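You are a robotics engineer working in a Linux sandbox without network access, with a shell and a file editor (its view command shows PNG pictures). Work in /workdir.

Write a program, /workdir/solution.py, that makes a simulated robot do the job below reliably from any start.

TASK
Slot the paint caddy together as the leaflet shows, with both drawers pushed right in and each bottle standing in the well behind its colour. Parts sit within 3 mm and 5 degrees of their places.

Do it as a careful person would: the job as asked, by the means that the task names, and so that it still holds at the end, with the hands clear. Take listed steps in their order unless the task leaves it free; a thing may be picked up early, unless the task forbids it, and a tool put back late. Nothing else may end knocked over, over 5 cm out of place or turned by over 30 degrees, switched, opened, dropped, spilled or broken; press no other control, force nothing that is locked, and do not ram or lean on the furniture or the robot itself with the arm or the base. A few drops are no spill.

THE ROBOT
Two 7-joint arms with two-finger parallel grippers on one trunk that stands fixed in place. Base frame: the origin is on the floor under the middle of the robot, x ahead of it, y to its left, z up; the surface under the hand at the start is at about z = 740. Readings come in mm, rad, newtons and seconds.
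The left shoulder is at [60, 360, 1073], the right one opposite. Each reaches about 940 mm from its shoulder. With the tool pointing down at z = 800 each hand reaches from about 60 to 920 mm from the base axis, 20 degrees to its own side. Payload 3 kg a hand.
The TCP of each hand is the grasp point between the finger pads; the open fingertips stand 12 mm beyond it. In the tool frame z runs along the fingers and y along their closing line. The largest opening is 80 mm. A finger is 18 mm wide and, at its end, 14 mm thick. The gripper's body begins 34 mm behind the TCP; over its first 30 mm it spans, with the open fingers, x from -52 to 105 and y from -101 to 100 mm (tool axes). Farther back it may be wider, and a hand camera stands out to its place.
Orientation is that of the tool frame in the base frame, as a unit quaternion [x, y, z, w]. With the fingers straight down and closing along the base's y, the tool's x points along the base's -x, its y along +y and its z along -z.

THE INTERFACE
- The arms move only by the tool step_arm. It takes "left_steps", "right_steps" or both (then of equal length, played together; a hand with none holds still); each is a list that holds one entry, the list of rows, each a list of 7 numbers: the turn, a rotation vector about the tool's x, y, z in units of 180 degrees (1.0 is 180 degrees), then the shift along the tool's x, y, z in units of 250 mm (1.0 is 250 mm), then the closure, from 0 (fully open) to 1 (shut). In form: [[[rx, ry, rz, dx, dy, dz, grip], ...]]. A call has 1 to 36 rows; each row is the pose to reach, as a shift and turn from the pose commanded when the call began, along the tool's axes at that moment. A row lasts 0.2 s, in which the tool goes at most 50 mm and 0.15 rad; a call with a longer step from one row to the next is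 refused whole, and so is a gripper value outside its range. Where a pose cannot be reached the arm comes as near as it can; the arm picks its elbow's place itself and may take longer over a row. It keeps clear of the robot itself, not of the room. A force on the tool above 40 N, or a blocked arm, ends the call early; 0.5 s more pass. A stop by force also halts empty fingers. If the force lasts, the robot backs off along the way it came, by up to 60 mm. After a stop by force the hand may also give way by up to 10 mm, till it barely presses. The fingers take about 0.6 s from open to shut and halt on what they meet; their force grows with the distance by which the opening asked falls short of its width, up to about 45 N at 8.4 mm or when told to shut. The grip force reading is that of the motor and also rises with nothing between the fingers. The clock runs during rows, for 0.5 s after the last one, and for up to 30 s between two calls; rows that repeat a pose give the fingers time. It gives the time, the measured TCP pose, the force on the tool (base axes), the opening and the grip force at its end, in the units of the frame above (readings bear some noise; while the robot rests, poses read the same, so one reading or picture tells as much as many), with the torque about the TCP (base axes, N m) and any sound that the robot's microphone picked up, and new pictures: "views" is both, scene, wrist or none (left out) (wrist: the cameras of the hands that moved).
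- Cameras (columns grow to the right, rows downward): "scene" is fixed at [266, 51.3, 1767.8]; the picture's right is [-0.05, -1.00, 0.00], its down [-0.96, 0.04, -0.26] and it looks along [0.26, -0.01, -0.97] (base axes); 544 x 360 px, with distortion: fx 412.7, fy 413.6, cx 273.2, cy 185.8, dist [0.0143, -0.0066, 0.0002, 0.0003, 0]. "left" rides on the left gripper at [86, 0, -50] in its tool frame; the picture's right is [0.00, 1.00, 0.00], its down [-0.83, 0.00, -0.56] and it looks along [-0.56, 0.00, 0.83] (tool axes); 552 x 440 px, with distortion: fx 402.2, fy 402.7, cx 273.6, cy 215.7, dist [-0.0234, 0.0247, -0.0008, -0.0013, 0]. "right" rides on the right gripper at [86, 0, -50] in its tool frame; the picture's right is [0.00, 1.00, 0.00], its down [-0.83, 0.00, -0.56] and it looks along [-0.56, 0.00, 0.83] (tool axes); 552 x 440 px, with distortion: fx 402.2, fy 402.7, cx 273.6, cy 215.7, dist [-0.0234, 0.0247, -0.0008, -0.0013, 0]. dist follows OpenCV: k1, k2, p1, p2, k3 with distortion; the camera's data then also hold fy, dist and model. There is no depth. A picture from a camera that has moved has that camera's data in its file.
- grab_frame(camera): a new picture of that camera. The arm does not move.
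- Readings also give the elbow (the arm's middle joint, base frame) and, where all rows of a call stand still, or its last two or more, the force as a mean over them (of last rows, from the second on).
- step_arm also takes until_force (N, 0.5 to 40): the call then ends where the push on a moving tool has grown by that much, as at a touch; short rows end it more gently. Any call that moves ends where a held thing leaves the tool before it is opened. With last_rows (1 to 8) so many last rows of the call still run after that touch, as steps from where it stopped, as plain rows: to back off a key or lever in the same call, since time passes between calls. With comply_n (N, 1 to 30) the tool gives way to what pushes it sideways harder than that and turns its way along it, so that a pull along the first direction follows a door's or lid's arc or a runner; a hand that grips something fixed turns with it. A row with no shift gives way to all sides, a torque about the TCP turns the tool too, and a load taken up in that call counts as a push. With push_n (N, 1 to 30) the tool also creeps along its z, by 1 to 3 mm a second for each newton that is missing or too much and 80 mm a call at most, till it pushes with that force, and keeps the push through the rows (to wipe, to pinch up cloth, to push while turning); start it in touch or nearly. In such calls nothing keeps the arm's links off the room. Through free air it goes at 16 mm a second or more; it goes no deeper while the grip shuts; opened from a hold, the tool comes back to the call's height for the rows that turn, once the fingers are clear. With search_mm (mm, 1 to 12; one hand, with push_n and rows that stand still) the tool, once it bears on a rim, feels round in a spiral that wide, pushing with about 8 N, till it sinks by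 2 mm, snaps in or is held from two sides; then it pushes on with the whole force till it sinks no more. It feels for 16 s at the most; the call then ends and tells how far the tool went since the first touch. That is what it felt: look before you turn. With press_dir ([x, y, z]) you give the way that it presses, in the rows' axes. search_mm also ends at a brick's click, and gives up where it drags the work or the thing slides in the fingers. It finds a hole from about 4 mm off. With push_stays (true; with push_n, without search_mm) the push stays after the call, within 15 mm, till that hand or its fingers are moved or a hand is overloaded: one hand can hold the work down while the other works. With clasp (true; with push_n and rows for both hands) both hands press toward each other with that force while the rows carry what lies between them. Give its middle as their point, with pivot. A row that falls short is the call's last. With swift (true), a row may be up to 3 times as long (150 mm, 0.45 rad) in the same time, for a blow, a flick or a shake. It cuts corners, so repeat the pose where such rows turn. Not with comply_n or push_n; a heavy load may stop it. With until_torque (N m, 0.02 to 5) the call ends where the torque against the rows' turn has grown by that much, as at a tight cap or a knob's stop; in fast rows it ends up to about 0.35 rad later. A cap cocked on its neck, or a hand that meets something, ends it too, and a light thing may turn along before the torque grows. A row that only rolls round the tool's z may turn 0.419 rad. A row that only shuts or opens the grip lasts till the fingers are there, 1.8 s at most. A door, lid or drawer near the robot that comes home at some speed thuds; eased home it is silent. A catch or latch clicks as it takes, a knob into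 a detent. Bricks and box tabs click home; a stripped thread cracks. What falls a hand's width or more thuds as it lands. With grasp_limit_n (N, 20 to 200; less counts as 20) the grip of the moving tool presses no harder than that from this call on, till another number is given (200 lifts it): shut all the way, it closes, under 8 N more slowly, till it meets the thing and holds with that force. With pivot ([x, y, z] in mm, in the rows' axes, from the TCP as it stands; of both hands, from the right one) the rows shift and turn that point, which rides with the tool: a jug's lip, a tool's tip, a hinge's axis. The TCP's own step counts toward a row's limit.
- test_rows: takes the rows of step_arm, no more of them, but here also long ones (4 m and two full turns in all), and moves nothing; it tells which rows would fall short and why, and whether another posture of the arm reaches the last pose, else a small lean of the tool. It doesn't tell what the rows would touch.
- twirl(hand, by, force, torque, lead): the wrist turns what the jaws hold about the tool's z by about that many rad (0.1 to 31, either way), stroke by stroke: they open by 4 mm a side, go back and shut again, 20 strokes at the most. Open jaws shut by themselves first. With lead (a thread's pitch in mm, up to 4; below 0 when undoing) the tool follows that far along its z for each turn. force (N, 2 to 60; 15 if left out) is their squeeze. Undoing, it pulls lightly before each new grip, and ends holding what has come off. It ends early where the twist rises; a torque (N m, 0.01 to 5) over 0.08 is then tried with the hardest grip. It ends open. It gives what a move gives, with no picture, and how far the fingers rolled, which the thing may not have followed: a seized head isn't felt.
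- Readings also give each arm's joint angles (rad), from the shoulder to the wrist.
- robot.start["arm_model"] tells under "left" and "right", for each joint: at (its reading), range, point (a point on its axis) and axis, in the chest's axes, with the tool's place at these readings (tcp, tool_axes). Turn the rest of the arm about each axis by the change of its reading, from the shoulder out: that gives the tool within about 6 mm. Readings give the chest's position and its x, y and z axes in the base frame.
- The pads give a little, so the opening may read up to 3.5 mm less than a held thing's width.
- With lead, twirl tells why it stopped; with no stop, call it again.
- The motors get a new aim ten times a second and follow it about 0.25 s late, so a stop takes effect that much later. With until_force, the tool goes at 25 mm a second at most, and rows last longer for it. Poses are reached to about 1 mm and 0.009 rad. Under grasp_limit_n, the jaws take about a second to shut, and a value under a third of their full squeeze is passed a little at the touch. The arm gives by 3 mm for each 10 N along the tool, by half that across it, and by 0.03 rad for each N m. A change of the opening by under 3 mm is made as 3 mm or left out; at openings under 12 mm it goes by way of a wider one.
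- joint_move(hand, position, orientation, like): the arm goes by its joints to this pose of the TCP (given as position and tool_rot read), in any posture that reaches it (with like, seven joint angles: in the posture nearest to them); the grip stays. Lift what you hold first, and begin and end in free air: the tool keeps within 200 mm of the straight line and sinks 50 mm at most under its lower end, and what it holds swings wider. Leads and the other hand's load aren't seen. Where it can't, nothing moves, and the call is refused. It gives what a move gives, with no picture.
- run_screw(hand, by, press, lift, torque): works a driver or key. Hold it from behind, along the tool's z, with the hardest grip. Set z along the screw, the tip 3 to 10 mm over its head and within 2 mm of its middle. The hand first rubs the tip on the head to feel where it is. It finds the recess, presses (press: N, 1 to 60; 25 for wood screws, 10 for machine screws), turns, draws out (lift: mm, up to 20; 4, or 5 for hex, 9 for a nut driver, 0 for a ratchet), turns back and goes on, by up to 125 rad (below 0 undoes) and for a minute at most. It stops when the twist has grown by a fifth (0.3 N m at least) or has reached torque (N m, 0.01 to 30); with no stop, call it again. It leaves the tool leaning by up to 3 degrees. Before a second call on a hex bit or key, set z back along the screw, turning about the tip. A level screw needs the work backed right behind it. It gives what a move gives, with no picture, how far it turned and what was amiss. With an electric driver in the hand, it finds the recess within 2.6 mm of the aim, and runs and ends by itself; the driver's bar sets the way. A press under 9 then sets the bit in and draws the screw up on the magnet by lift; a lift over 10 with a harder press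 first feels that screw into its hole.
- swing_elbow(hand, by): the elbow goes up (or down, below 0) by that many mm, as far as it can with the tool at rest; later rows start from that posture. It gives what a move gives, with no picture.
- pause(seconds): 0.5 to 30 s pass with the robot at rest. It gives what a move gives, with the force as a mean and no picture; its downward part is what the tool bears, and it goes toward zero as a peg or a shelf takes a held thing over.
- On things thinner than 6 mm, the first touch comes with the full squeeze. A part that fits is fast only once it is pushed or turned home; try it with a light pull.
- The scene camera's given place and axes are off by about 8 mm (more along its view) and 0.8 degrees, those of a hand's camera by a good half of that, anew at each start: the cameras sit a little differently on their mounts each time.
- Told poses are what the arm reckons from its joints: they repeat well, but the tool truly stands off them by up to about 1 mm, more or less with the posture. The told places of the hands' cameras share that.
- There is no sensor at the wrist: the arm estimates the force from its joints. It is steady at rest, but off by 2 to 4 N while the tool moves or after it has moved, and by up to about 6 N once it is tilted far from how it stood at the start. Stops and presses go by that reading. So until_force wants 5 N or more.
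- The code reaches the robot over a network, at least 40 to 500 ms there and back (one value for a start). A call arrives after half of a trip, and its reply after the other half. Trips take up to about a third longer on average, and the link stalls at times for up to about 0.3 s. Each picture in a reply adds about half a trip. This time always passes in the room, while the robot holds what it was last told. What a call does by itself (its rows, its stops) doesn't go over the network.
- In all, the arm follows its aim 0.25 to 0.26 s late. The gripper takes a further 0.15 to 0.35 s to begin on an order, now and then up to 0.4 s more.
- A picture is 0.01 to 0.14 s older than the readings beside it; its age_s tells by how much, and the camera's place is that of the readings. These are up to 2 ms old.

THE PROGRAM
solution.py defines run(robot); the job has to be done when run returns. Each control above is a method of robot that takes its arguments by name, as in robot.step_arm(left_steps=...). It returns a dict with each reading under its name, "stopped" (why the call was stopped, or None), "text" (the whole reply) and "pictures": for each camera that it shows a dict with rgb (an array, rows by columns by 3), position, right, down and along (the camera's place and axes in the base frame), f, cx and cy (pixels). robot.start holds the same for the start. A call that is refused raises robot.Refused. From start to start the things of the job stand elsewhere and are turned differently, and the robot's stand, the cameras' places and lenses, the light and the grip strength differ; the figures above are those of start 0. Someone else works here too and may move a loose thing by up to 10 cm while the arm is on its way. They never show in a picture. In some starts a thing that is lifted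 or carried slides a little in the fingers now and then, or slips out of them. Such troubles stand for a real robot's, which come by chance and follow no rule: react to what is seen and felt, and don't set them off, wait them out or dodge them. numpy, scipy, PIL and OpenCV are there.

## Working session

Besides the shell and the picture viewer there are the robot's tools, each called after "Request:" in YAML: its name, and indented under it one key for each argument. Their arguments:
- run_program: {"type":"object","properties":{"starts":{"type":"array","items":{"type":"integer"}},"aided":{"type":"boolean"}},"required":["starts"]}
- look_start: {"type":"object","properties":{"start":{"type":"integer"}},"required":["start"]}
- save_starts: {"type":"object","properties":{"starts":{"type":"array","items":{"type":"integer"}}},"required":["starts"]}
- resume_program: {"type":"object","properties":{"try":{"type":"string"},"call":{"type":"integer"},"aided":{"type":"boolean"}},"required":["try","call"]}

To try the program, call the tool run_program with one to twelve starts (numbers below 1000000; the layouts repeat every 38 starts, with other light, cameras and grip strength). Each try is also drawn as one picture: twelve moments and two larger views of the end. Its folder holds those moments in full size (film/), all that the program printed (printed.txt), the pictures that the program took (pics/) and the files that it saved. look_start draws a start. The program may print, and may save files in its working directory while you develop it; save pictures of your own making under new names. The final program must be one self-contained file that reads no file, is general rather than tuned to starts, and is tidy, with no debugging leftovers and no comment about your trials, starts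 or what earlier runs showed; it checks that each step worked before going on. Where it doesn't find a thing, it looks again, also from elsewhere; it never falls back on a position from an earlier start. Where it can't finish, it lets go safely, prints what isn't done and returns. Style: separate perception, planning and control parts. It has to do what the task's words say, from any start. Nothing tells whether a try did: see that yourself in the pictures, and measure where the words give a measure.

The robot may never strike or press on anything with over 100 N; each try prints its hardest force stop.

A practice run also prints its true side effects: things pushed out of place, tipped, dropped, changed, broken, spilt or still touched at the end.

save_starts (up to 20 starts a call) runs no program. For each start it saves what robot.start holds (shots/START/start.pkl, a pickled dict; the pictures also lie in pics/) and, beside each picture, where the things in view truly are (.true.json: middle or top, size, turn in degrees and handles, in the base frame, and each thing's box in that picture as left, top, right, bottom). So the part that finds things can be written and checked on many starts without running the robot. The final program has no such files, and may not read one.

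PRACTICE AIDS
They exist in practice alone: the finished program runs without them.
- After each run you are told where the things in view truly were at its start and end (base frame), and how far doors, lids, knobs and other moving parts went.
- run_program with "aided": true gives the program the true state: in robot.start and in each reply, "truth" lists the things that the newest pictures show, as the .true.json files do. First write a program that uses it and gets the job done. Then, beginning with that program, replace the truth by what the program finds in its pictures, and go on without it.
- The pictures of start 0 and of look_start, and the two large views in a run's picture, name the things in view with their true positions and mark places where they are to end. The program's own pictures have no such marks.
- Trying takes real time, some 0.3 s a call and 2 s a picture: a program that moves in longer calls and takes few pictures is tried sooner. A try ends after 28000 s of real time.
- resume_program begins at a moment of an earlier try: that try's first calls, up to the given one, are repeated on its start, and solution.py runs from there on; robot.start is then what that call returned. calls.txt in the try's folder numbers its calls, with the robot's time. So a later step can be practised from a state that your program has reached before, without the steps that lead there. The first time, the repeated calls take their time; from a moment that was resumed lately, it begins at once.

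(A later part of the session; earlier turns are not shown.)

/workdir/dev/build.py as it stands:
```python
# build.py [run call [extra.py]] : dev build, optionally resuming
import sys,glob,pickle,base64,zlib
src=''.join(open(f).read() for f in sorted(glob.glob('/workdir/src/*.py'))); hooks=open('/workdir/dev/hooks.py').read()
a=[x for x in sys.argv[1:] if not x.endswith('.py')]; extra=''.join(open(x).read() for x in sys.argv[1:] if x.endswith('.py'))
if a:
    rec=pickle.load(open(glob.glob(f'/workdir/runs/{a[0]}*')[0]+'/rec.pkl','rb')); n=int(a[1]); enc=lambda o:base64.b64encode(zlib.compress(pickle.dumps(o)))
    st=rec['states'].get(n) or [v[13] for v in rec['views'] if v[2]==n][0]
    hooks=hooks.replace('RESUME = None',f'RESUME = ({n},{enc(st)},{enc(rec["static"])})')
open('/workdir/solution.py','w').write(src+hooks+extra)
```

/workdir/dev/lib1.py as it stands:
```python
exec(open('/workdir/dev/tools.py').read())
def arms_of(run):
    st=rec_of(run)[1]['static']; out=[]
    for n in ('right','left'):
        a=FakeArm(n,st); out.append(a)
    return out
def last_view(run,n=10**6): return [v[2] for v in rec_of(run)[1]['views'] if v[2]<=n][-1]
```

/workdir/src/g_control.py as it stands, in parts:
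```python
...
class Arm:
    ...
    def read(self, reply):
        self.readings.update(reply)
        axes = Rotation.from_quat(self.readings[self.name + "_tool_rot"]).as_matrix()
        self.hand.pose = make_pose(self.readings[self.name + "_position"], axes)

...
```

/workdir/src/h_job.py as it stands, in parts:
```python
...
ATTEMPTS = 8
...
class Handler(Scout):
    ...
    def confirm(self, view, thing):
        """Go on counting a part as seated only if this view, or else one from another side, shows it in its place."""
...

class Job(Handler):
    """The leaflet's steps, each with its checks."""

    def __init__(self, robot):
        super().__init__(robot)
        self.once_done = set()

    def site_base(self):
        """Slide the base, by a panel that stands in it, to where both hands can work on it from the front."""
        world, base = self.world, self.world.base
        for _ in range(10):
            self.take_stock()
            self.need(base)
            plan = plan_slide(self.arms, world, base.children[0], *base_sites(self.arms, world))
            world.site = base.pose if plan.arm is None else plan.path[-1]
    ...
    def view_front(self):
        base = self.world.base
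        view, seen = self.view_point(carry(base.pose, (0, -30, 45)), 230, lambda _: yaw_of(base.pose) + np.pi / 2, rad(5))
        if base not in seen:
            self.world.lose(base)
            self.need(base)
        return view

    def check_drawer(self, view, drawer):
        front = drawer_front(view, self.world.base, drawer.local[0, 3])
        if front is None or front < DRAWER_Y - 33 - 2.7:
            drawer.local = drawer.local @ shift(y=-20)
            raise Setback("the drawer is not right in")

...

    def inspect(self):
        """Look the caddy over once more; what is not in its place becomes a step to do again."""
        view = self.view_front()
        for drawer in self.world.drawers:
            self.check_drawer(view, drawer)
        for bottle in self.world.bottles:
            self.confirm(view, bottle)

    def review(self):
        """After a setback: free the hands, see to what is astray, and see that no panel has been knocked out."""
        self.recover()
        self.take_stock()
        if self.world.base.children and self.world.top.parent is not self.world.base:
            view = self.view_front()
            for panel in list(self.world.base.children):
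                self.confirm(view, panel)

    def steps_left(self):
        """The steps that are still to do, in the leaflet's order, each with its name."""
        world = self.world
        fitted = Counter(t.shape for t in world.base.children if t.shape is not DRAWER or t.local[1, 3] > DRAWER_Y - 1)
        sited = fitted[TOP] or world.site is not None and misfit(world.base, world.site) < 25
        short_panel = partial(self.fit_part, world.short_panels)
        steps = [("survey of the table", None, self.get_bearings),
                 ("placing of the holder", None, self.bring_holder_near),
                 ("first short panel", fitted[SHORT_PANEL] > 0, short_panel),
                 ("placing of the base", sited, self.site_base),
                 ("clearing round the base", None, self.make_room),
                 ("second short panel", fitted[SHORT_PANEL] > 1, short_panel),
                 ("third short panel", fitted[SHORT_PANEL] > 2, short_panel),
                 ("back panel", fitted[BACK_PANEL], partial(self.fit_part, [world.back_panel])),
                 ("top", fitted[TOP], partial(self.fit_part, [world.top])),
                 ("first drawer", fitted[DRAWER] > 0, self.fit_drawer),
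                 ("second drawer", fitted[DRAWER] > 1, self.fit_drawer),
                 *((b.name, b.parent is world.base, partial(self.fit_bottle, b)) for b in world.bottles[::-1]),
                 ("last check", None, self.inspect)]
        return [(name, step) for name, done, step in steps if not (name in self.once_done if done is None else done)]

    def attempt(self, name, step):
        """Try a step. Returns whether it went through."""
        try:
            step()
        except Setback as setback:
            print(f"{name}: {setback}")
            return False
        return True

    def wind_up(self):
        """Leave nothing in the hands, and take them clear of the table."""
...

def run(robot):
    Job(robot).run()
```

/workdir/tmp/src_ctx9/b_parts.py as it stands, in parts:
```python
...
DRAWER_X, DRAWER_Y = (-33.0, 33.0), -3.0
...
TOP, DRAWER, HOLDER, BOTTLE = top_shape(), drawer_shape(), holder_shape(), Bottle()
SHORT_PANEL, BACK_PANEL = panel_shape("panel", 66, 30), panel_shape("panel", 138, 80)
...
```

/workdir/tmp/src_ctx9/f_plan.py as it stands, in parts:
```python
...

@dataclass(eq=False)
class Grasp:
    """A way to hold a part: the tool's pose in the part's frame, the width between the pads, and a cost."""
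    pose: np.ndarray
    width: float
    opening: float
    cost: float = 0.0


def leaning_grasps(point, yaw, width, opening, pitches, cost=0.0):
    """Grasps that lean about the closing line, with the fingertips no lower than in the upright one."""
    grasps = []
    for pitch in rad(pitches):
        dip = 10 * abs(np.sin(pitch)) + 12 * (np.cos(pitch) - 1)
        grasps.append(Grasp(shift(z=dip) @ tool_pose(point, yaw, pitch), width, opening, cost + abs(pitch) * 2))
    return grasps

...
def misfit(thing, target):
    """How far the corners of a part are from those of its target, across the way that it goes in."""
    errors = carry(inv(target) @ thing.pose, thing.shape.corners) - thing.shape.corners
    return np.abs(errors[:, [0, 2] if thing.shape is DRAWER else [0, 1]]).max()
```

```bash
cd /workdir && python - <<'E'
p='src/h_job.py'; s=open(p).read()
old=s[s.index("    def inspect(self):"):s.index("    def review(self):")]
new='''    def inspect(self):
        """Look the caddy over once more; what is not in its place becomes a step to do again."""
        view = self.view_front()
        for part in list(self.world.base.children):
            if part.shape is DRAWER:
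                self.check_drawer(view, part)
            elif part.shape is BOTTLE:
                self.confirm(view, part)

'''
s=s.replace(old,new)
old=s[s.index("    def steps_left(self):"):s.index("    def attempt(self, name, step):")]
new='''    def steps_left(self):
        """The steps that are still to do, in the leaflet's order."""
        world, once_done = self.world, self.once_done
        fitted = Counter(t.shape for t in world.base.children if t.shape is not DRAWER or t.local[1, 3] > DRAWER_Y - 1)
        sited = fitted[TOP] or world.site is not None and misfit(world.base, world.site) < 25
        short_panel = partial(self.fit_part, world.short_panels)
        steps = [Step("survey of the table", self.get_bearings, vital=True),
                 Step("placing of the holder", self.bring_holder_near),
                 Step("first short panel", short_panel, fitted[SHORT_PANEL] > 0, vital=True),
                 Step("placing of the base", self.site_base, sited),
                 Step("clearing round the base", self.make_room),
                 Step("second short panel", short_panel, fitted[SHORT_PANEL] > 1, vital=True),
                 Step("third short panel", short_panel, fitted[SHORT_PANEL] > 2, vital=True),
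                 Step("back panel", partial(self.fit_part, [world.back_panel]), fitted[BACK_PANEL], vital=True),
                 Step("top", partial(self.fit_part, [world.top]), fitted[TOP], vital=True),
                 Step("first drawer", self.fit_drawer, fitted[DRAWER] > 0),
                 Step("second drawer", self.fit_drawer, fitted[DRAWER] > 1),
                 *(Step(b.name, partial(self.fit_bottle, b), b.parent is world.base) for b in world.bottles[::-1]),
                 Step("last check", self.inspect)]
        return [step for step in steps if not (step.name in once_done if step.done is None else step.done)]

    def next_step(self):
        """The first step left that is still worth a try, unless it builds on one that has been given up."""
        for step in self.steps_left():
            if self.tries[step.name] < ATTEMPTS:
                return step
            if step.vital:
                break
        return None

'''
s=s.replace(old,new)
old=s[s.index("    def attempt(self, name, step):"):s.index("def run(robot):")]
new='''    def attempt(self, name, action):
        """Returns whether the action went through."""
        try:
            action()
        except Setback as setback:
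            print(f"{name}: {setback}")
            return False
        return True

    def wind_up(self):
        """Leave nothing in the hands, and take them clear of the table."""
        for _ in range(3):
            if self.attempt("putting away", self.recover):
                break
        for arm in self.arms:
            for _ in range(2):
                self.attempt("withdrawing", partial(self.withdraw, arm))

    def run(self):
        in_order = True
        while step := self.next_step():
            if not in_order:
                in_order = self.attempt(step.name, self.review)
                self.tries[step.name] += not in_order
            else:
                in_order = self.attempt(step.name, step.action)
                self.tries[step.name] += 1
                self.once_done |= {step.name} if in_order else set()
        self.wind_up()
        left = [step.name for step in self.steps_left()]
        print("Not done: " + ", ".join(left) if left else "The caddy is put together.")


'''
s=s.replace(old,new)
s=s.replace('''class Job(Handler):
    """The leaflet's steps, each with its checks."""

    def __init__(self, robot):
        super().__init__(robot)
        self.once_done = set()
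''','''@dataclass
class Step:
    """A step of the job. Unless the state of the table tells whether it is done, it is done once it has gone through."""
    name: str
    action: object
    done: bool = None
    vital: bool = False  # whether the later steps build on it


class Job(Handler):
    """The leaflet's steps, each with its checks."""

    def __init__(self, robot):
        super().__init__(robot)
        self.once_done, self.tries = set(), Counter()
''')
open(p,'w').write(s)
E
sed -n 1,200p dev/hooks.py | grep -n "steps_left\|attempt\|once_done\|def run\|Job" ; grep -n "steps_left\|attempt\|once_done" dev/*.py | head
```

```text
41:_jl0 = Job.look
50:Job.look = _jl
62:_pk0 = Job.pick
65:Job.pick = _pk
78:        site=w.site, once=set(j.once_done))
87:    w.site = st.get('site', st['kept'][0] if st.get('kept') else None); j.once_done = st.get('once', {'survey of the table', 'placing of the holder'})
91:    f0 = getattr(Job, name)
94:    setattr(Job, name, _f)
96:    if hasattr(Job, _name): _mark(_name)
97:_gb0 = Job.get_bearings
104:Job.get_bearings = _gb
105:def run(robot):
108:    job = _JOB[0] = Job(p)
dev/dry.py:29:        if not n.startswith('<') and n not in('follow','attempt'): out.append(n)
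dev/dry.py:51:        s.sought=set(w.missing); s.pushes=Counter(); s.hard_to_place=None; s.once_done={'survey of the table'}; s.notes=[]; s.rows=0; s.acts=Counter()
dev/dry.py:66:    def attempt(s,name,step):
dev/dry.py:82:        left=[x for x,_ in j.steps_left()]; bad=left and left[0] not in miss
dev/hooks.py:78:        site=w.site, once=set(j.once_done))
dev/hooks.py:87:    w.site = st.get('site', st['kept'][0] if st.get('kept') else None); j.once_done = st.get('once', {'survey of the table', 'placing of the holder'})
```

```bash
cd /workdir && sed -i 's/s.once_done={.survey of the table.};/s.once_done={"survey of the table"}; s.tries=Counter();/; s/left=\[x for x,_ in j.steps_left()\]/left=[x.name for x in j.steps_left()]/' dev/dry.py && python dev/build.py && cat dev/dr.sh && timeout 300 bash dev/dr.sh 0 20 1 | tail -8
```

```text
#!/bin/bash
# dr.sh first count nudges
cd /workdir; export OMP_NUM_THREADS=1 OPENBLAS_NUM_THREADS=1; h=$(($2/2))
(timeout 560 python dev/dry.py $1 $(($1+h-1)) $3 > tmp/dry_a.txt 2>&1 &  timeout 560 python dev/dry.py $(($1+h)) $(($1+$2-1)) $3 > tmp/dry_b.txt 2>&1; wait)
cat tmp/dry_?.txt | wc -l; cat tmp/dry_a.txt tmp/dry_b.txt | grep -E "FAIL|SETBACK|unreach|hit|Error" | sed 's/park | /p/; s/push | /q/; s/hs | //; s/ |  |/ |/; s/ | \[0. 0.\]//' | cut -c1-250
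20
5 | L5 | ok | p1 | q0 | 3s | nudged base 3 [ 689. -129.] | SETBACK back panel the way to the place of the back panel is not free
```

Request:
run_program:
  starts: [76,77,78,79,80,81,82,83,84,85,86,87]
  aided: true

```text
start 76: the program ran to its end; ended at 506 s after 274 calls; force stops 0; side effects: none; picture: runs/040_start76/film.png
truly, at the start (base frame, mm): slotted caddy base middle [506.0, 57.0, 748.0], turned -8.0 degrees; short upright panel middle [533.0, 224.0, 778.0], turned -55.0 degrees; short upright panel middle [567.0, 248.0, 778.0], turned -55.0 degrees; short upright panel middle [602.0, 272.0, 778.0], turned -55.0 degrees; long back panel middle [636.0, 296.0, 778.0], turned -55.0 degrees; caddy top middle [711.0, -199.0, 751.0], turned -86.0 degrees; small caddy drawer middle [451.0, -110.0, 761.0], turned 26.0 degrees; small caddy drawer middle [578.0, -227.0, 761.0], turned -92.0 degrees; sealed red wash middle [663.0, 25.0, 779.0], turned -91.0 degrees; sealed green wash middle [718.0, -76.0, 779.0], turned 150.0 degrees; sealed blue wash middle [622.0, -53.0, 779.0], turned -6.0 degrees; panel holder middle [585.0, 260.0, 748.0], turned -55.0 degrees; pink mould half middle [580.0, 510.0, 749.0], turned -97.0 degrees; clamp bar middle [680.0, 475.0, 745.0], turned -87.0 degrees; paint caddy leaflet middle [895.0, 26.0, 873.0], turned -86.0 degrees
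truly, at the end (base frame, mm): slotted caddy base middle [505.0, 60.0, 748.0], turned -73.0 degrees; short upright panel middle [501.0, 59.0, 778.0], turned -163.0 degrees; short upright panel middle [482.0, 122.0, 778.0], turned 17.0 degrees; short upright panel middle [521.0, -4.0, 778.0], turned 18.0 degrees; long back panel middle [537.0, 70.0, 778.0], turned -73.0 degrees; caddy top middle [506.0, 60.0, 811.0], turned -73.0 degrees; small caddy drawer middle [512.0, 28.0, 777.0], turned -73.0 degrees; small caddy drawer middle [492.0, 91.0, 777.0], turned -73.0 degrees; sealed red wash middle [491.0, 95.0, 848.0], turned -167.0 degrees; sealed green wash middle [502.0, 60.0, 848.0], turned -101.0 degrees; sealed blue wash middle [513.0, 23.0, 848.0], turned -41.0 degrees; model barrel middle [475.0, -615.0, 752.0], turned -90.0 degrees; pink mould half middle [580.0, 510.0, 749.0], turned -97.0 degrees; figurine middle [565.0, -605.0, 753.0], turned -75.0 degrees; brown box left front ear middle [464.0, -714.0, 741.0], turned to -0.0 degrees (shut 90.0, open 0.0); model altar middle [655.0, -610.0, 750.0], turned -99.0 degrees
truly, parts that move: brown box left front ear turns from 90 (shut) to 0 (open) degrees: -0 at the start, -0 to -0 on the way, -0 at the end
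The caddy is put together.

start 77: the program ran to its end; ended at 562 s after 299 calls; force stops 0; side effects: none; picture: runs/040_start77/film.png
truly, at the start (base frame, mm): slotted caddy base middle [729.0, 25.0, 748.0], turned 8.0 degrees; short upright panel middle [636.0, 175.0, 778.0], turned -72.0 degrees; short upright panel middle [676.0, 188.0, 778.0], turned -72.0 degrees; short upright panel middle [716.0, 201.0, 778.0], turned -72.0 degrees; long back panel middle [756.0, 213.0, 778.0], turned -72.0 degrees; caddy top middle [828.0, -244.0, 751.0], turned 99.0 degrees; small caddy drawer middle [597.0, -176.0, 761.0], turned 149.0 degrees; small caddy drawer middle [701.0, -322.0, 761.0], turned -96.0 degrees; sealed red wash middle [728.0, -110.0, 779.0], turned 106.0 degrees; sealed green wash middle [894.0, -89.0, 779.0], turned 70.0 degrees; sealed blue wash middle [875.0, 100.0, 779.0], turned -25.0 degrees; panel holder middle [696.0, 194.0, 748.0], turned -72.0 degrees; pink mould half middle [680.0, 460.0, 749.0], turned -97.0 degrees; clamp bar middle [780.0, 425.0, 745.0], turned -87.0 degrees
truly, at the end (base frame, mm): slotted caddy base middle [643.0, -21.0, 748.0], turned -104.0 degrees; long back panel middle [676.0, -29.0, 778.0], turned -104.0 degrees; caddy top middle [644.0, -20.0, 812.0], turned -104.0 degrees; sealed red wash middle [650.0, 18.0, 848.0], turned 48.0 degrees; sealed blue wash middle [631.0, -56.0, 848.0], turned -111.0 degrees; model barrel middle [575.0, -665.0, 752.0], turned -90.0 degrees
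truly, parts that move: brown box left side turns from 90 (shut) to 0 (open) degrees: -0 at the start, -0 to -0 on the way, -0 at the end
green bottle: the green bottle has been moved
The caddy is put together.

start 78: the program ran to its end; ended at 515 s after 280 calls; force stops 0; side effects: none; picture: runs/040_start78/film.png
truly, at the start (base frame, mm): slotted caddy base middle [622.0, -8.0, 748.0], turned -94.0 degrees; short upright panel middle [558.0, 254.0, 778.0], turned -101.0 degrees; short upright panel middle [599.0, 246.0, 778.0], turned -101.0 degrees; short upright panel middle [640.0, 238.0, 778.0], turned -101.0 degrees; long back panel middle [681.0, 230.0, 778.0], turned -101.0 degrees; caddy top middle [831.0, -188.0, 751.0], turned -43.0 degrees; small caddy drawer middle [665.0, -151.0, 761.0], turned -80.0 degrees; small caddy drawer middle [612.0, -252.0, 761.0], turned -94.0 degrees; sealed red wash middle [874.0, 111.0, 779.0], turned 15.0 degrees; sealed green wash middle [761.0, 73.0, 779.0], turned 126.0 degrees; sealed blue wash middle [772.0, -11.0, 779.0], turned -40.0 degrees; panel holder middle [620.0, 242.0, 748.0], turned -101.0 degrees; pink mould half middle [680.0, 510.0, 749.0], turned -97.0 degrees; clamp bar middle [780.0, 475.0, 745.0], turned -87.0 degrees
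truly, at the end (base frame, mm): slotted caddy base middle [626.0, -8.0, 748.0], turned -93.0 degrees; short upright panel middle [622.0, -7.0, 778.0], turned -3.0 degrees; short upright panel middle [626.0, 58.0, 778.0], turned -3.0 degrees; short upright panel middle [618.0, -73.0, 778.0], turned -3.0 degrees; long back panel middle [659.0, -10.0, 778.0], turned -93.0 degrees; caddy top middle [626.0, -8.0, 812.0], turned -93.0 degrees; small caddy drawer middle [621.0, -40.0, 777.0], turned -93.0 degrees; small caddy drawer middle [624.0, 25.0, 777.0], turned -93.0 degrees; sealed red wash middle [624.0, 31.0, 849.0], turned -60.0 degrees; sealed green wash middle [623.0, -8.0, 848.0], turned 37.0 degrees; sealed blue wash middle [621.0, -46.0, 849.0], turned 77.0 degrees; model barrel middle [575.0, -615.0, 752.0], turned -90.0 degrees; pink mould half middle [680.0, 510.0, 749.0], turned -97.0 degrees; figurine middle [665.0, -605.0, 753.0], turned -75.0 degrees; brown box left front ear middle [564.0, -714.0, 741.0], turned to -0.0 degrees (shut 90.0, open 0.0)
truly, parts that move: brown box left front ear turns from 90 (shut) to 0 (open) degrees: -0 at the start, -0 to -0 on the way, -0 at the end
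The caddy is put together.

start 79: the program ran to its end; ended at 725 s after 422 calls; force stops 0; side effects: none; picture: runs/040_start79/film.png
truly, at the start (base frame, mm): slotted caddy base middle [478.0, -174.0, 748.0], turned -94.0 degrees; short upright panel middle [611.0, 247.0, 778.0], turned -95.0 degrees; short upright panel middle [653.0, 243.0, 778.0], turned -95.0 degrees; short upright panel middle [694.0, 239.0, 778.0], turned -95.0 degrees; long back panel middle [736.0, 235.0, 778.0], turned -95.0 degrees; caddy top middle [767.0, -128.0, 751.0], turned -95.0 degrees; small caddy drawer middle [606.0, -136.0, 761.0], turned -75.0 degrees; small caddy drawer middle [646.0, -236.0, 761.0], turned -110.0 degrees; sealed red wash middle [774.0, 2.0, 779.0], turned -134.0 degrees; sealed green wash middle [716.0, 10.0, 779.0], turned 163.0 degrees; sealed blue wash middle [673.0, 66.0, 779.0], turned 16.0 degrees; panel holder middle [673.0, 241.0, 748.0], turned -95.0 degrees; pink mould half middle [630.0, 510.0, 749.0], turned -97.0 degrees; clamp bar middle [730.0, 475.0, 745.0], turned -87.0 degrees
truly, at the end (base frame, mm): slotted caddy base middle [504.0, -81.0, 748.0], turned -105.0 degrees; short upright panel middle [484.0, -143.0, 778.0], turned -15.0 degrees; long back panel middle [537.0, -89.0, 778.0], turned -105.0 degrees; caddy top middle [505.0, -80.0, 812.0], turned -105.0 degrees; sealed red wash middle [511.0, -43.0, 849.0], turned -117.0 degrees; sealed green wash middle [501.0, -79.0, 849.0], turned -122.0 degrees; sealed blue wash middle [491.0, -116.0, 849.0], turned 103.0 degrees; model barrel middle [525.0, -615.0, 752.0], turned -90.0 degrees; pink mould half middle [630.0, 510.0, 749.0],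 turned -97.0 degrees; figurine middle [615.0, -605.0, 753.0], turned -75.0 degrees; brown box left front ear middle [514.0, -715.0, 741.0], turned to -0.0 degrees (shut 90.0, open 0.0)
truly, parts that move: brown box left front ear turns from 90 (shut) to 0 (open) degrees: -0 at the start, -0 to -0 on the way, -0 at the end
top: the base is not to be seen
top: the top has slipped out of the fingers
second drawer: the drawer has slipped out of the fingers
green bottle: the green bottle has slipped out of the fingers
red bottle: the red bottle has slipped out of the fingers
The caddy is put together.

start 80: the program ran to its end; ended at 542 s after 278 calls; force stops 0; side effects: none; picture: runs/040_start80/film.png
truly, at the start (base frame, mm): slotted caddy base middle [539.0, 87.0, 748.0], turned 10.0 degrees; short upright panel middle [516.0, 245.0, 778.0], turned -86.0 degrees; short upright panel middle [558.0, 247.0, 778.0], turned -86.0 degrees; short upright panel middle [600.0, 250.0, 778.0], turned -86.0 degrees; long back panel middle [642.0, 253.0, 778.0], turned -86.0 degrees; caddy top middle [723.0, -49.0, 751.0], turned 146.0 degrees; small caddy drawer middle [565.0, -71.0, 761.0], turned -94.0 degrees; small caddy drawer middle [535.0, -175.0, 761.0], turned 82.0 degrees; sealed red wash middle [405.0, -14.0, 779.0], turned -165.0 degrees; sealed green wash middle [733.0, 126.0, 779.0], turned -13.0 degrees; sealed blue wash middle [739.0, 226.0, 779.0], turned -129.0 degrees; panel holder middle [579.0, 249.0, 748.0], turned -86.0 degrees; pink mould half middle [580.0, 560.0, 749.0], turned -97.0 degrees; clamp bar middle [680.0, 525.0, 745.0], turned -87.0 degrees
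truly, at the end (base frame, mm): slotted caddy base middle [425.0, 120.0, 748.0], turned -89.0 degrees; short upright panel middle [423.0, 54.0, 778.0], turned 1.0 degrees; short upright panel middle [420.0, 186.0, 778.0], turned -179.0 degrees; long back panel middle [458.0, 121.0, 778.0], turned -89.0 degrees; caddy top middle [425.0, 120.0, 811.0], turned -89.0 degrees; sealed red wash middle [421.0, 158.0, 848.0], turned -130.0 degrees; sealed green wash middle [421.0, 119.0, 848.0], turned -103.0 degrees; sealed blue wash middle [422.0, 82.0, 848.0], turned -114.0 degrees; model barrel middle [475.0, -565.0, 752.0], turned -90.0 degrees; figurine middle [565.0, -555.0, 753.0], turned -75.0 degrees; pink mould half middle [580.0, 560.0, 749.0], turned -97.0 degrees; brown box left front ear middle [464.0, -664.0, 741.0], turned to -0.0 degrees (shut 90.0, open 0.0); brown box left side middle [551.0, -664.0, 741.0], turned to -0.0 degrees (shut 90.0, open 0.0); model altar middle [655.0, -560.0, 750.0], turned -99.0 degrees; clamp bar middle [680.0, 525.0, 745.0], turned -87.0 degrees; panel holder middle [578.0, 249.0, 748.0], turned -86.0 degrees
truly, parts that move: brown box left front ear turns from 90 (shut) to 0 (open) degrees: -0 at the start, -0 to -0 on the way, -0 at the end; brown box left side turns from 90 (shut) to 0 (open) degrees: -0 at the start, -0 to -0 on the way, -0 at the end
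first drawer: the drawer has been moved
The caddy is put together.

start 81: the program ran to its end; ended at 697 s after 321 calls; force stops 0; side effects: none; picture: runs/040_start81/film.png
truly, at the start (base frame, mm): slotted caddy base middle [634.0, -100.0, 748.0], turned -127.0 degrees; short upright panel middle [608.0, 110.0, 778.0], turned -83.0 degrees; short upright panel middle [649.0, 115.0, 778.0], turned -83.0 degrees; short upright panel middle [691.0, 120.0, 778.0], turned -83.0 degrees; long back panel middle [733.0, 125.0, 778.0], turned -83.0 degrees; caddy top middle [756.0, -434.0, 751.0], turned -47.0 degrees; small caddy drawer middle [472.0, -178.0, 761.0], turned -105.0 degrees; small caddy drawer middle [451.0, -340.0, 761.0], turned -129.0 degrees; sealed red wash middle [617.0, -301.0, 779.0], turned -61.0 degrees; sealed green wash middle [673.0, -308.0, 779.0], turned 155.0 degrees; sealed blue wash middle [455.0, -1.0, 779.0], turned 20.0 degrees; pink mould half middle [580.0, 360.0, 749.0], turned -97.0 degrees; panel holder middle [670.0, 118.0, 748.0], turned -83.0 degrees; clamp bar middle [680.0, 325.0, 745.0], turned -87.0 degrees; paint caddy leaflet middle [930.0, -113.0, 873.0], turned -90.0 degrees
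truly, at the end (base frame, mm): slotted caddy base middle [664.0, -100.0, 748.0], turned -91.0 degrees; short upright panel middle [660.0, -100.0, 778.0], turned -1.0 degrees; short upright panel middle [662.0, -34.0, 778.0], turned -1.0 degrees; short upright panel middle [659.0, -166.0, 778.0], turned 179.0 degrees; long back panel middle [697.0, -101.0, 778.0], turned -91.0 degrees; caddy top middle [665.0, -100.0, 812.0], turned -91.0 degrees; small caddy drawer middle [662.0, -67.0, 777.0], turned -91.0 degrees; small caddy drawer middle [660.0, -132.0, 777.0], turned -91.0 degrees; sealed red wash middle [662.0, -61.0, 849.0], turned 121.0 degrees; sealed green wash middle [662.0, -99.0, 848.0], turned -145.0 degrees; sealed blue wash middle [661.0, -138.0, 849.0], turned -29.0 degrees; pink mould half middle [580.0, 360.0, 749.0], turned -97.0 degrees; mould clamp base middle [625.0, 540.0, 774.0], turned -90.0 degrees; model barrel middle [475.0, -765.0, 752.0], turned -90.0 degrees
truly, parts that move: brown box left lid wing turns from 90 (shut) to 0 (open) degrees: 0 at the start, 0 to 0 on the way, 0 at the end
top: the top has slipped out of the fingers
red bottle: the red bottle has slipped out of the fingers
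The caddy is put together.

start 82: the program ran to its end; ended at 572 s after 322 calls; force stops 0; side effects: none; picture: runs/040_start82/film.png
truly, at the start (base frame, mm): slotted caddy base middle [802.0, -62.0, 748.0], turned -179.0 degrees; short upright panel middle [705.0, 165.0, 778.0], turned -111.0 degrees; short upright panel middle [744.0, 150.0, 778.0], turned -111.0 degrees; short upright panel middle [784.0, 135.0, 778.0], turned -111.0 degrees; long back panel middle [823.0, 120.0, 778.0], turned -111.0 degrees; caddy top middle [880.0, -257.0, 751.0], turned -91.0 degrees; small caddy drawer middle [705.0, -202.0, 761.0], turned -90.0 degrees; small caddy drawer middle [750.0, -344.0, 761.0], turned 4.0 degrees; sealed red wash middle [663.0, -288.0, 779.0], turned 77.0 degrees; sealed green wash middle [902.0, 105.0, 779.0], turned -125.0 degrees; sealed blue wash middle [616.0, -119.0, 779.0], turned -163.0 degrees; blue mould half middle [730.0, 760.0, 749.0], turned -85.0 degrees
truly, at the end (base frame, mm): long back panel middle [621.0, 19.0, 778.0], turned 89.0 degrees; caddy top middle [588.0, 19.0, 812.0], turned -91.0 degrees; sealed red wash middle [584.0, 58.0, 849.0], turned 168.0 degrees; sealed green wash middle [584.0, 19.0, 848.0], turned 169.0 degrees; sealed blue wash middle [585.0, -19.0, 849.0], turned 76.0 degrees
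truly, parts that move: brown box left front ear turns from 90 (shut) to 0 (open) degrees: -0 at the start, -0 to -0 on the way, -0 at the end
The caddy is put together.

start 83: the program ran to its end; ended at 732 s after 358 calls; force stops 0; side effects: none; picture: runs/040_start83/film.png
truly, at the start (base frame, mm): slotted caddy base middle [533.0, 19.0, 748.0], turned -38.0 degrees; short upright panel middle [574.0, 196.0, 778.0], turned -86.0 degrees; short upright panel middle [616.0, 199.0, 778.0], turned -86.0 degrees; short upright panel middle [657.0, 202.0, 778.0], turned -86.0 degrees; long back panel middle [699.0, 204.0, 778.0], turned -86.0 degrees; caddy top middle [710.0, -286.0, 751.0], turned -111.0 degrees; small caddy drawer middle [560.0, -139.0, 761.0], turned -56.0 degrees; small caddy drawer middle [583.0, -262.0, 761.0], turned -120.0 degrees; sealed red wash middle [733.0, 63.0, 779.0], turned 131.0 degrees; sealed green wash middle [497.0, 138.0, 779.0], turned 19.0 degrees; sealed blue wash middle [755.0, 127.0, 779.0], turned 99.0 degrees; pink mould half middle [580.0, 460.0, 749.0], turned -97.0 degrees; panel holder middle [637.0, 200.0, 748.0], turned -86.0 degrees; paint caddy leaflet middle [905.0, -71.0, 873.0], turned -93.0 degrees; clamp bar middle [680.0, 425.0, 745.0], turned -87.0 degrees
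truly, at the end (base frame, mm): slotted caddy base middle [485.0, 0.0, 748.0], turned -90.0 degrees; short upright panel middle [481.0, 0.0, 778.0], turned 180.0 degrees; short upright panel middle [481.0, -66.0, 778.0], turned 0.0 degrees; short upright panel middle [480.0, 66.0, 778.0], turned 0.0 degrees; long back panel middle [518.0, 0.0, 778.0], turned -90.0 degrees; caddy top middle [485.0, 0.0, 812.0], turned -90.0 degrees; small caddy drawer middle [482.0, -33.0, 777.0], turned -90.0 degrees; small caddy drawer middle [481.0, 33.0, 777.0], turned -90.0 degrees; sealed red wash middle [481.0, 38.0, 849.0], turned 44.0 degrees; sealed green wash middle [481.0, -1.0, 849.0], turned 51.0 degrees; sealed blue wash middle [481.0, -38.0, 849.0], turned 9.0 degrees; pink mould half middle [580.0, 460.0, 749.0], turned -97.0 degrees; model barrel middle [475.0, -665.0, 752.0], turned -90.0 degrees; figurine middle [565.0, -655.0, 753.0], turned -75.0 degrees; mould clamp base middle [625.0, 640.0, 774.0], turned -90.0 degrees; clamp bar middle [680.0, 425.0, 745.0], turned -87.0 degrees
truly, parts that move: brown box left front ear turns from 90 (shut) to 0 (open) degrees: -0 at the start, -0 to -0 on the way, -0 at the end
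first short panel: the short panel has slipped out of the fingers
first short panel: the short panel has slipped out of the fingers
The caddy is put together.

start 84: the program ran to its end; ended at 661 s after 385 calls; force stops 0; side effects: none; picture: runs/040_start84/film.png
truly, at the start (base frame, mm): slotted caddy base middle [669.0, -67.0, 748.0], turned -10.0 degrees; short upright panel middle [602.0, 105.0, 778.0], turned -67.0 degrees; short upright panel middle [641.0, 121.0, 778.0], turned -67.0 degrees; short upright panel middle [679.0, 137.0, 778.0], turned -67.0 degrees; long back panel middle [718.0, 153.0, 778.0], turned -67.0 degrees; caddy top middle [739.0, -317.0, 751.0], turned -77.0 degrees; small caddy drawer middle [496.0, -186.0, 761.0], turned 179.0 degrees; small caddy drawer middle [573.0, -428.0, 761.0], turned -76.0 degrees; sealed red wash middle [686.0, -167.0, 779.0], turned -160.0 degrees; sealed green wash middle [530.0, -66.0, 779.0], turned 165.0 degrees; sealed blue wash middle [784.0, -122.0, 779.0], turned -105.0 degrees; pink mould half middle [580.0, 360.0, 749.0], turned -97.0 degrees; panel holder middle [660.0, 129.0, 748.0], turned -67.0 degrees; clamp bar middle [680.0, 325.0, 745.0], turned -87.0 degrees; mould clamp base middle [625.0, 540.0, 774.0], turned -90.0 degrees; brass thumb nut middle [739.0, 505.0, 747.0], turned 90.0 degrees
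truly, at the end (base frame, mm): slotted caddy base middle [482.0, -20.0, 748.0], turned -89.0 degrees; short upright panel middle [479.0, -20.0, 778.0], turned -180.0 degrees; short upright panel middle [477.0, 46.0, 778.0], turned 2.0 degrees; short upright panel middle [480.0, -86.0, 778.0], turned 2.0 degrees; long back panel middle [516.0, -19.0, 778.0], turned -88.0 degrees; caddy top middle [483.0, -19.0, 812.0], turned -88.0 degrees; small caddy drawer middle [478.0, 13.0, 777.0], turned -89.0 degrees; sealed red wash middle [478.0, 19.0, 848.0], turned -77.0 degrees; sealed green wash middle [479.0, -19.0, 848.0], turned -86.0 degrees; sealed blue wash middle [480.0, -57.0, 848.0], turned -115.0 degrees; pink mould half middle [580.0, 360.0, 749.0], turned -97.0 degrees; model barrel middle [475.0, -765.0, 752.0], turned -90.0 degrees
second short panel: the short panel has slipped out of the fingers
second short panel: there is no place to look from
second short panel: there is no place to look from
second short panel: there is no place to look from
The caddy is put together.

start 85: the program ran to its end; ended at 562 s after 309 calls; force stops 0; side effects: none; picture: runs/040_start85/film.png
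truly, at the start (base frame, mm): slotted caddy base middle [693.0, 59.0, 748.0], turned 88.0 degrees; short upright panel middle [626.0, 324.0, 778.0], turned -103.0 degrees; short upright panel middle [667.0, 314.0, 778.0], turned -103.0 degrees; short upright panel middle [708.0, 305.0, 778.0], turned -103.0 degrees; long back panel middle [749.0, 295.0, 778.0], turned -103.0 degrees; caddy top middle [767.0, -189.0, 751.0], turned -94.0 degrees; small caddy drawer middle [568.0, -93.0, 761.0], turned -76.0 degrees; small caddy drawer middle [628.0, -230.0, 761.0], turned -89.0 degrees; sealed red wash middle [778.0, 96.0, 779.0], turned -165.0 degrees; sealed green wash middle [702.0, 179.0, 779.0], turned 45.0 degrees; sealed blue wash middle [522.0, 48.0, 779.0], turned -77.0 degrees; panel holder middle [687.0, 309.0, 748.0], turned -103.0 degrees; pink mould half middle [630.0, 560.0, 749.0], turned -97.0 degrees; clamp bar middle [730.0, 525.0, 745.0], turned -87.0 degrees
truly, at the end (base frame, mm): slotted caddy base middle [664.0, 60.0, 748.0], turned -89.0 degrees; short upright panel middle [660.0, 60.0, 778.0], turned 1.0 degrees; short upright panel middle [659.0, 126.0, 778.0], turned 1.0 degrees; short upright panel middle [661.0, -6.0, 778.0], turned 1.0 degrees; long back panel middle [697.0, 61.0, 778.0], turned -89.0 degrees; caddy top middle [665.0, 60.0, 811.0], turned -89.0 degrees; small caddy drawer middle [661.0, 93.0, 777.0], turned -89.0 degrees; small caddy drawer middle [662.0, 28.0, 777.0], turned -89.0 degrees; sealed red wash middle [660.0, 98.0, 848.0], turned -79.0 degrees; sealed green wash middle [661.0, 59.0, 848.0], turned 31.0 degrees; sealed blue wash middle [662.0, 22.0, 848.0], turned -117.0 degrees; model barrel middle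 [525.0, -565.0, 752.0], turned -90.0 degrees; brown box left front ear middle [514.0, -664.0, 741.0], turned to -0.0 degrees (shut 90.0, open 0.0); figurine middle [615.0, -555.0, 753.0], turned -75.0 degrees; pink mould half middle [630.0, 560.0, 749.0], turned -97.0 degrees; brown box left side middle [601.0, -664.0, 741.0], turned to -0.0 degrees (shut 90.0, open 0.0)
truly, parts that move: brown box left front ear turns from 90 (shut) to 0 (open) degrees: -0 at the start, -0 to -0 on the way, -0 at the end; brown box left side turns from 90 (shut) to 0 (open) degrees: -0 at the start, -0 to -0 on the way, -0 at the end; brown box inner wall turns from 90 (shut) to 0 (open) degrees: -0 at the start, -0 to -0 on the way, -0 at the end
The caddy is put together.

start 86: the program ran to its end; ended at 443 s after 264 calls; force stops 0; side effects: none; picture: runs/040_start86/film.png
truly, at the start (base frame, mm): slotted caddy base middle [723.0, -113.0, 748.0], turned -88.0 degrees; short upright panel middle [606.0, 134.0, 778.0], turned -90.0 degrees; short upright panel middle [648.0, 134.0, 778.0], turned -90.0 degrees; short upright panel middle [690.0, 134.0, 778.0], turned -90.0 degrees; long back panel middle [732.0, 135.0, 778.0], turned -90.0 degrees; caddy top middle [766.0, -425.0, 751.0], turned -82.0 degrees; small caddy drawer middle [539.0, -273.0, 761.0], turned 33.0 degrees; small caddy drawer middle [624.0, -436.0, 761.0], turned 173.0 degrees; sealed red wash middle [807.0, -80.0, 779.0], turned -28.0 degrees; sealed green wash middle [508.0, -151.0, 779.0], turned 36.0 degrees; sealed blue wash middle [630.0, 20.0, 779.0], turned 137.0 degrees; panel holder middle [669.0, 134.0, 748.0], turned -90.0 degrees; pink mould half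 middle [630.0, 360.0, 749.0], turned -97.0 degrees; clamp bar middle [730.0, 325.0, 745.0], turned -87.0 degrees; mould clamp base middle [675.0, 540.0, 774.0], turned -90.0 degrees; paint caddy leaflet middle [971.0, -152.0, 873.0], turned -92.0 degrees
truly, at the end (base frame, mm): slotted caddy base middle [704.0, -78.0, 748.0], turned -60.0 degrees; short upright panel middle [701.0, -80.0, 778.0], turned -151.0 degrees; short upright panel middle [669.0, -22.0, 778.0], turned 30.0 degrees; short upright panel middle [733.0, -137.0, 778.0], turned -151.0 degrees; long back panel middle [733.0, -62.0, 778.0], turned -60.0 degrees; caddy top middle [705.0, -77.0, 812.0], turned -60.0 degrees; small caddy drawer middle [718.0, -108.0, 777.0], turned -60.0 degrees; sealed red wash middle [682.0, -45.0, 849.0], turned -104.0 degrees; pink mould half middle [630.0, 360.0, 749.0], turned -97.0 degrees; mould clamp base middle [675.0, 540.0, 774.0], turned -90.0 degrees
The caddy is put together.

start 87: the program ran to its end; ended at 587 s after 340 calls; force stops 0; side effects: none; picture: runs/040_start87/film.png
truly, at the start (base frame, mm): slotted caddy base middle [731.0, -90.0, 748.0], turned -92.0 degrees; short upright panel middle [576.0, 145.0, 778.0], turned -85.0 degrees; short upright panel middle [618.0, 149.0, 778.0], turned -85.0 degrees; short upright panel middle [659.0, 153.0, 778.0], turned -85.0 degrees; long back panel middle [701.0, 157.0, 778.0], turned -85.0 degrees; caddy top middle [571.0, -47.0, 751.0], turned 58.0 degrees; small caddy drawer middle [611.0, -236.0, 761.0], turned -4.0 degrees; small caddy drawer middle [749.0, -367.0, 761.0], turned -82.0 degrees; sealed red wash middle [787.0, -249.0, 779.0], turned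 22.0 degrees; sealed green wash middle [809.0, -65.0, 779.0], turned -80.0 degrees; sealed blue wash middle [819.0, -296.0, 779.0], turned 159.0 degrees; panel holder middle [638.0, 151.0, 748.0], turned -85.0 degrees
truly, at the end (base frame, mm): slotted caddy base middle [644.0, -81.0, 748.0], turned -103.0 degrees; short upright panel middle [656.0, -16.0, 778.0], turned -13.0 degrees; short upright panel middle [626.0, -145.0, 778.0], turned -13.0 degrees; long back panel middle [677.0, -89.0, 778.0], turned -103.0 degrees; caddy top middle [645.0, -81.0, 812.0], turned -103.0 degrees; small caddy drawer middle [649.0, -49.0, 777.0], turned -103.0 degrees; small caddy drawer middle [634.0, -112.0, 777.0], turned -103.0 degrees; sealed red wash middle [651.0, -43.0, 849.0], turned 87.0 degrees; sealed green wash middle [642.0, -80.0, 849.0], turned 160.0 degrees; sealed blue wash middle [634.0, -117.0, 849.0], turned 176.0 degrees; pink mould half middle [680.0, 410.0, 749.0], turned -97.0 degrees; model barrel middle [575.0, -715.0, 752.0], turned -90.0 degrees
placing of the base: the top has slipped out of the fingers
second short panel: the short panel has slipped out of the fingers
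The caddy is put together.
```

```bash
cd /workdir; python dev/st.py 040; grep "leant\|hardest" runs/040*/log.txt | head
```

```text
040_start76 J1 1.6 J3 1.0 swing 15 jm 3 picks 10 hover 10 lineup 11 feel 8 dr 4 conf F/N 0 0 reach 0 front [-37.4, -37.2]
040_start77 J1 0.9 J3 0.9 swing 13 jm 6 picks 12 hover 10 lineup 10 feel 8 dr 4 conf F/N 0 0 reach 0 front [-37.2, -37.0]
     251 469.6 SETBACK fit_part>fetch>pick>grip the green bottle has been moved
040_start78 J1 0.7 J3 0.6 swing 12 jm 4 picks 11 hover 10 lineup 10 feel 8 dr 4 conf F/N 0 9 reach 0 front [-37.5, -37.2]
040_start79 J1 1.0 J3 1.0 swing 5 jm 6 picks 17 hover 15 lineup 11 feel 8 dr 4 conf F/N 0 0 reach 0 front [-37.5, -37.5]
     142 243.4 SPACE base MISSING [500.66 -80.17 740. ] tilt 0.0
     142 243.4 SPACE base MISSING [500.66 -80.17 740. ] tilt 0.0
     142 243.4 SETBACK fit_part>slot_in>hover>need the base is not to be seen
     166 291.7 SETBACK fit_part>fetch>pick>move the top has slipped out of the fingers
     252 436.3 SETBACK fetch>pick>lift>move the drawer has slipped out of the fingers
     273  478.9 HELD drawer d=[-4.7 -0.24 11.02] r=[ 0.02 -0.03 0.03] sup=[ 0.96 105. ] cpu1.1
     321 557.7 SETBACK fit_part>fetch>pick>move the green bottle has slipped out of the fingers
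     357 616.7 SETBACK fetch>pick>lift>move the red bottle has slipped out of the fingers
     365 627.7 SPACE red bottle fallen [783.24 -2.19 752.05] tilt 90.0
     392  683.5 HELD red bottle d=[-0.38 0.19 2.56] r=[-0.11 0.1 0. ] sup=[ 0.9 71. ] cpu0.0
040_start80 J1 1.2 J3 0.8 swing 17 jm 4 picks 11 hover 10 lineup 10 feel 8 dr 4 conf F/N 0 0 reach 0 front [-37.9, -37.6]
     151 287.3 SETBACK enter_drawer>fetch>pick>grip the drawer has been moved
040_start81 J1 0.8 J3 0.7 swing 7 jm 5 picks 13 hover 10 lineup 10 feel 8 dr 4 conf F/N 0 0 reach 0 front [-37.2, -37.2]
     134 282.6 SETBACK fetch>pick>lift>move the top has slipped out of the fingers
     291 631.3 SETBACK hover>travel>go>move the red bottle has slipped out of the fingers
040_start82 J1 0.7 J3 1.0 swing 11 jm 5 picks 12 hover 10 lineup 13 feel 8 dr 4 conf F/N 0 0 reach 0 front [-37.5, -37.5]
040_start83 J1 0.9 J3 1.0 swing 16 jm 6 picks 13 hover 12 lineup 12 feel 8 dr 4 conf F/N 0 3 reach 0 front [-38.0, -37.5]
     47 101.9 SETBACK hover>travel>go>move the short panel has slipped out of the fingers
     56 121.2 SPACE short panel fallen [597.36 131.19 759.05] tilt 90.0
     86 194.6 SETBACK put_down>slot_in>line_up>move the short panel has slipped out of the fingers
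     98 217.6 SPACE short panel panel holder [573.34 195.46 777.26] tilt 0.0
     159  343.9 HELD short panel d=[-0.02 0.23 15.22] r=[-0.05 -1.34 0.04] sup=[ 0.91 68. ] cpu0.6
040_start84 J1 1.0 J3 0.7 swing 30 jm 4 picks 12 hover 10 lineup 9 feel 7 dr 4 conf F/N 0 20 reach 0 front [-37.6, -37.2]
     96 158.3 SETBACK fit_part>slot_in>line_up>move the short panel has slipped out of the fingers
     105 173.7 SPACE short panel MISSING [475.79 46.68 829.47] tilt 0.0
     105 173.7 SPACE short panel MISSING [475.79 46.68 829.47] tilt 0.0
     121 207.5 SETBACK take_stock>find_missing>look_round>view_point there is no place to look from
     130 222.9 SPACE short panel MISSING [475.79 46.68 829.47] tilt 0.0
     130 222.9 SPACE short panel MISSING [475.79 46.68 829.47] tilt 0.0
     146 256.3 SETBACK take_stock>find_missing>look_round>view_point there is no place to look from
     155 271.5 SPACE short panel MISSING [475.79 46.68 829.47] tilt 0.0
     155 271.5 SPACE short panel MISSING [475.79 46.68 829.47] tilt 0.0
     175 308.1 SETBACK take_stock>find_missing>look_round>view_point there is no place to look from
     184 323.3 SPACE short panel base [476.33 46.64 778.31] tilt 0.0
040_start85 J1 0.8 J3 0.8 swing 13 jm 4 picks 11 hover 14 lineup 13 feel 11 dr 4 conf F/N 0 0 reach 0 front [-37.5, -37.2]
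     119  224.6 HELD short panel d=[ 0.05 0.35 14.56] r=[-0.06 -0.53 -0.01] sup=[ 0.94 66. ] cpu0.7
040_start86 J1 0.9 J3 0.5 swing 6 jm 6 picks 10 hover 10 lineup 10 feel 8 dr 4 conf F/N 0 0 reach 0 front [-37.2, -37.2]
040_start87 J1 1.0 J3 0.6 swing 7 jm 7 picks 14 hover 11 lineup 11 feel 9 dr 4 conf F/N 0 3 reach 0 front [-37.2, -37.2]
     63 110.2 SETBACK park>pick>lift>move the top has slipped out of the fingers
     117 208.4 SETBACK fetch>pick>lift>move the short panel has slipped out of the fingers
     125 223.2 SPACE short panel fallen [618.89 143.25 784. ] tilt 168.0
     312  541.0 HELD green bottle d=[-1.18 0.11 4.68] r=[-0. -0.18 -0. ] sup=[ 0.92 72. ] cpu0.4
```

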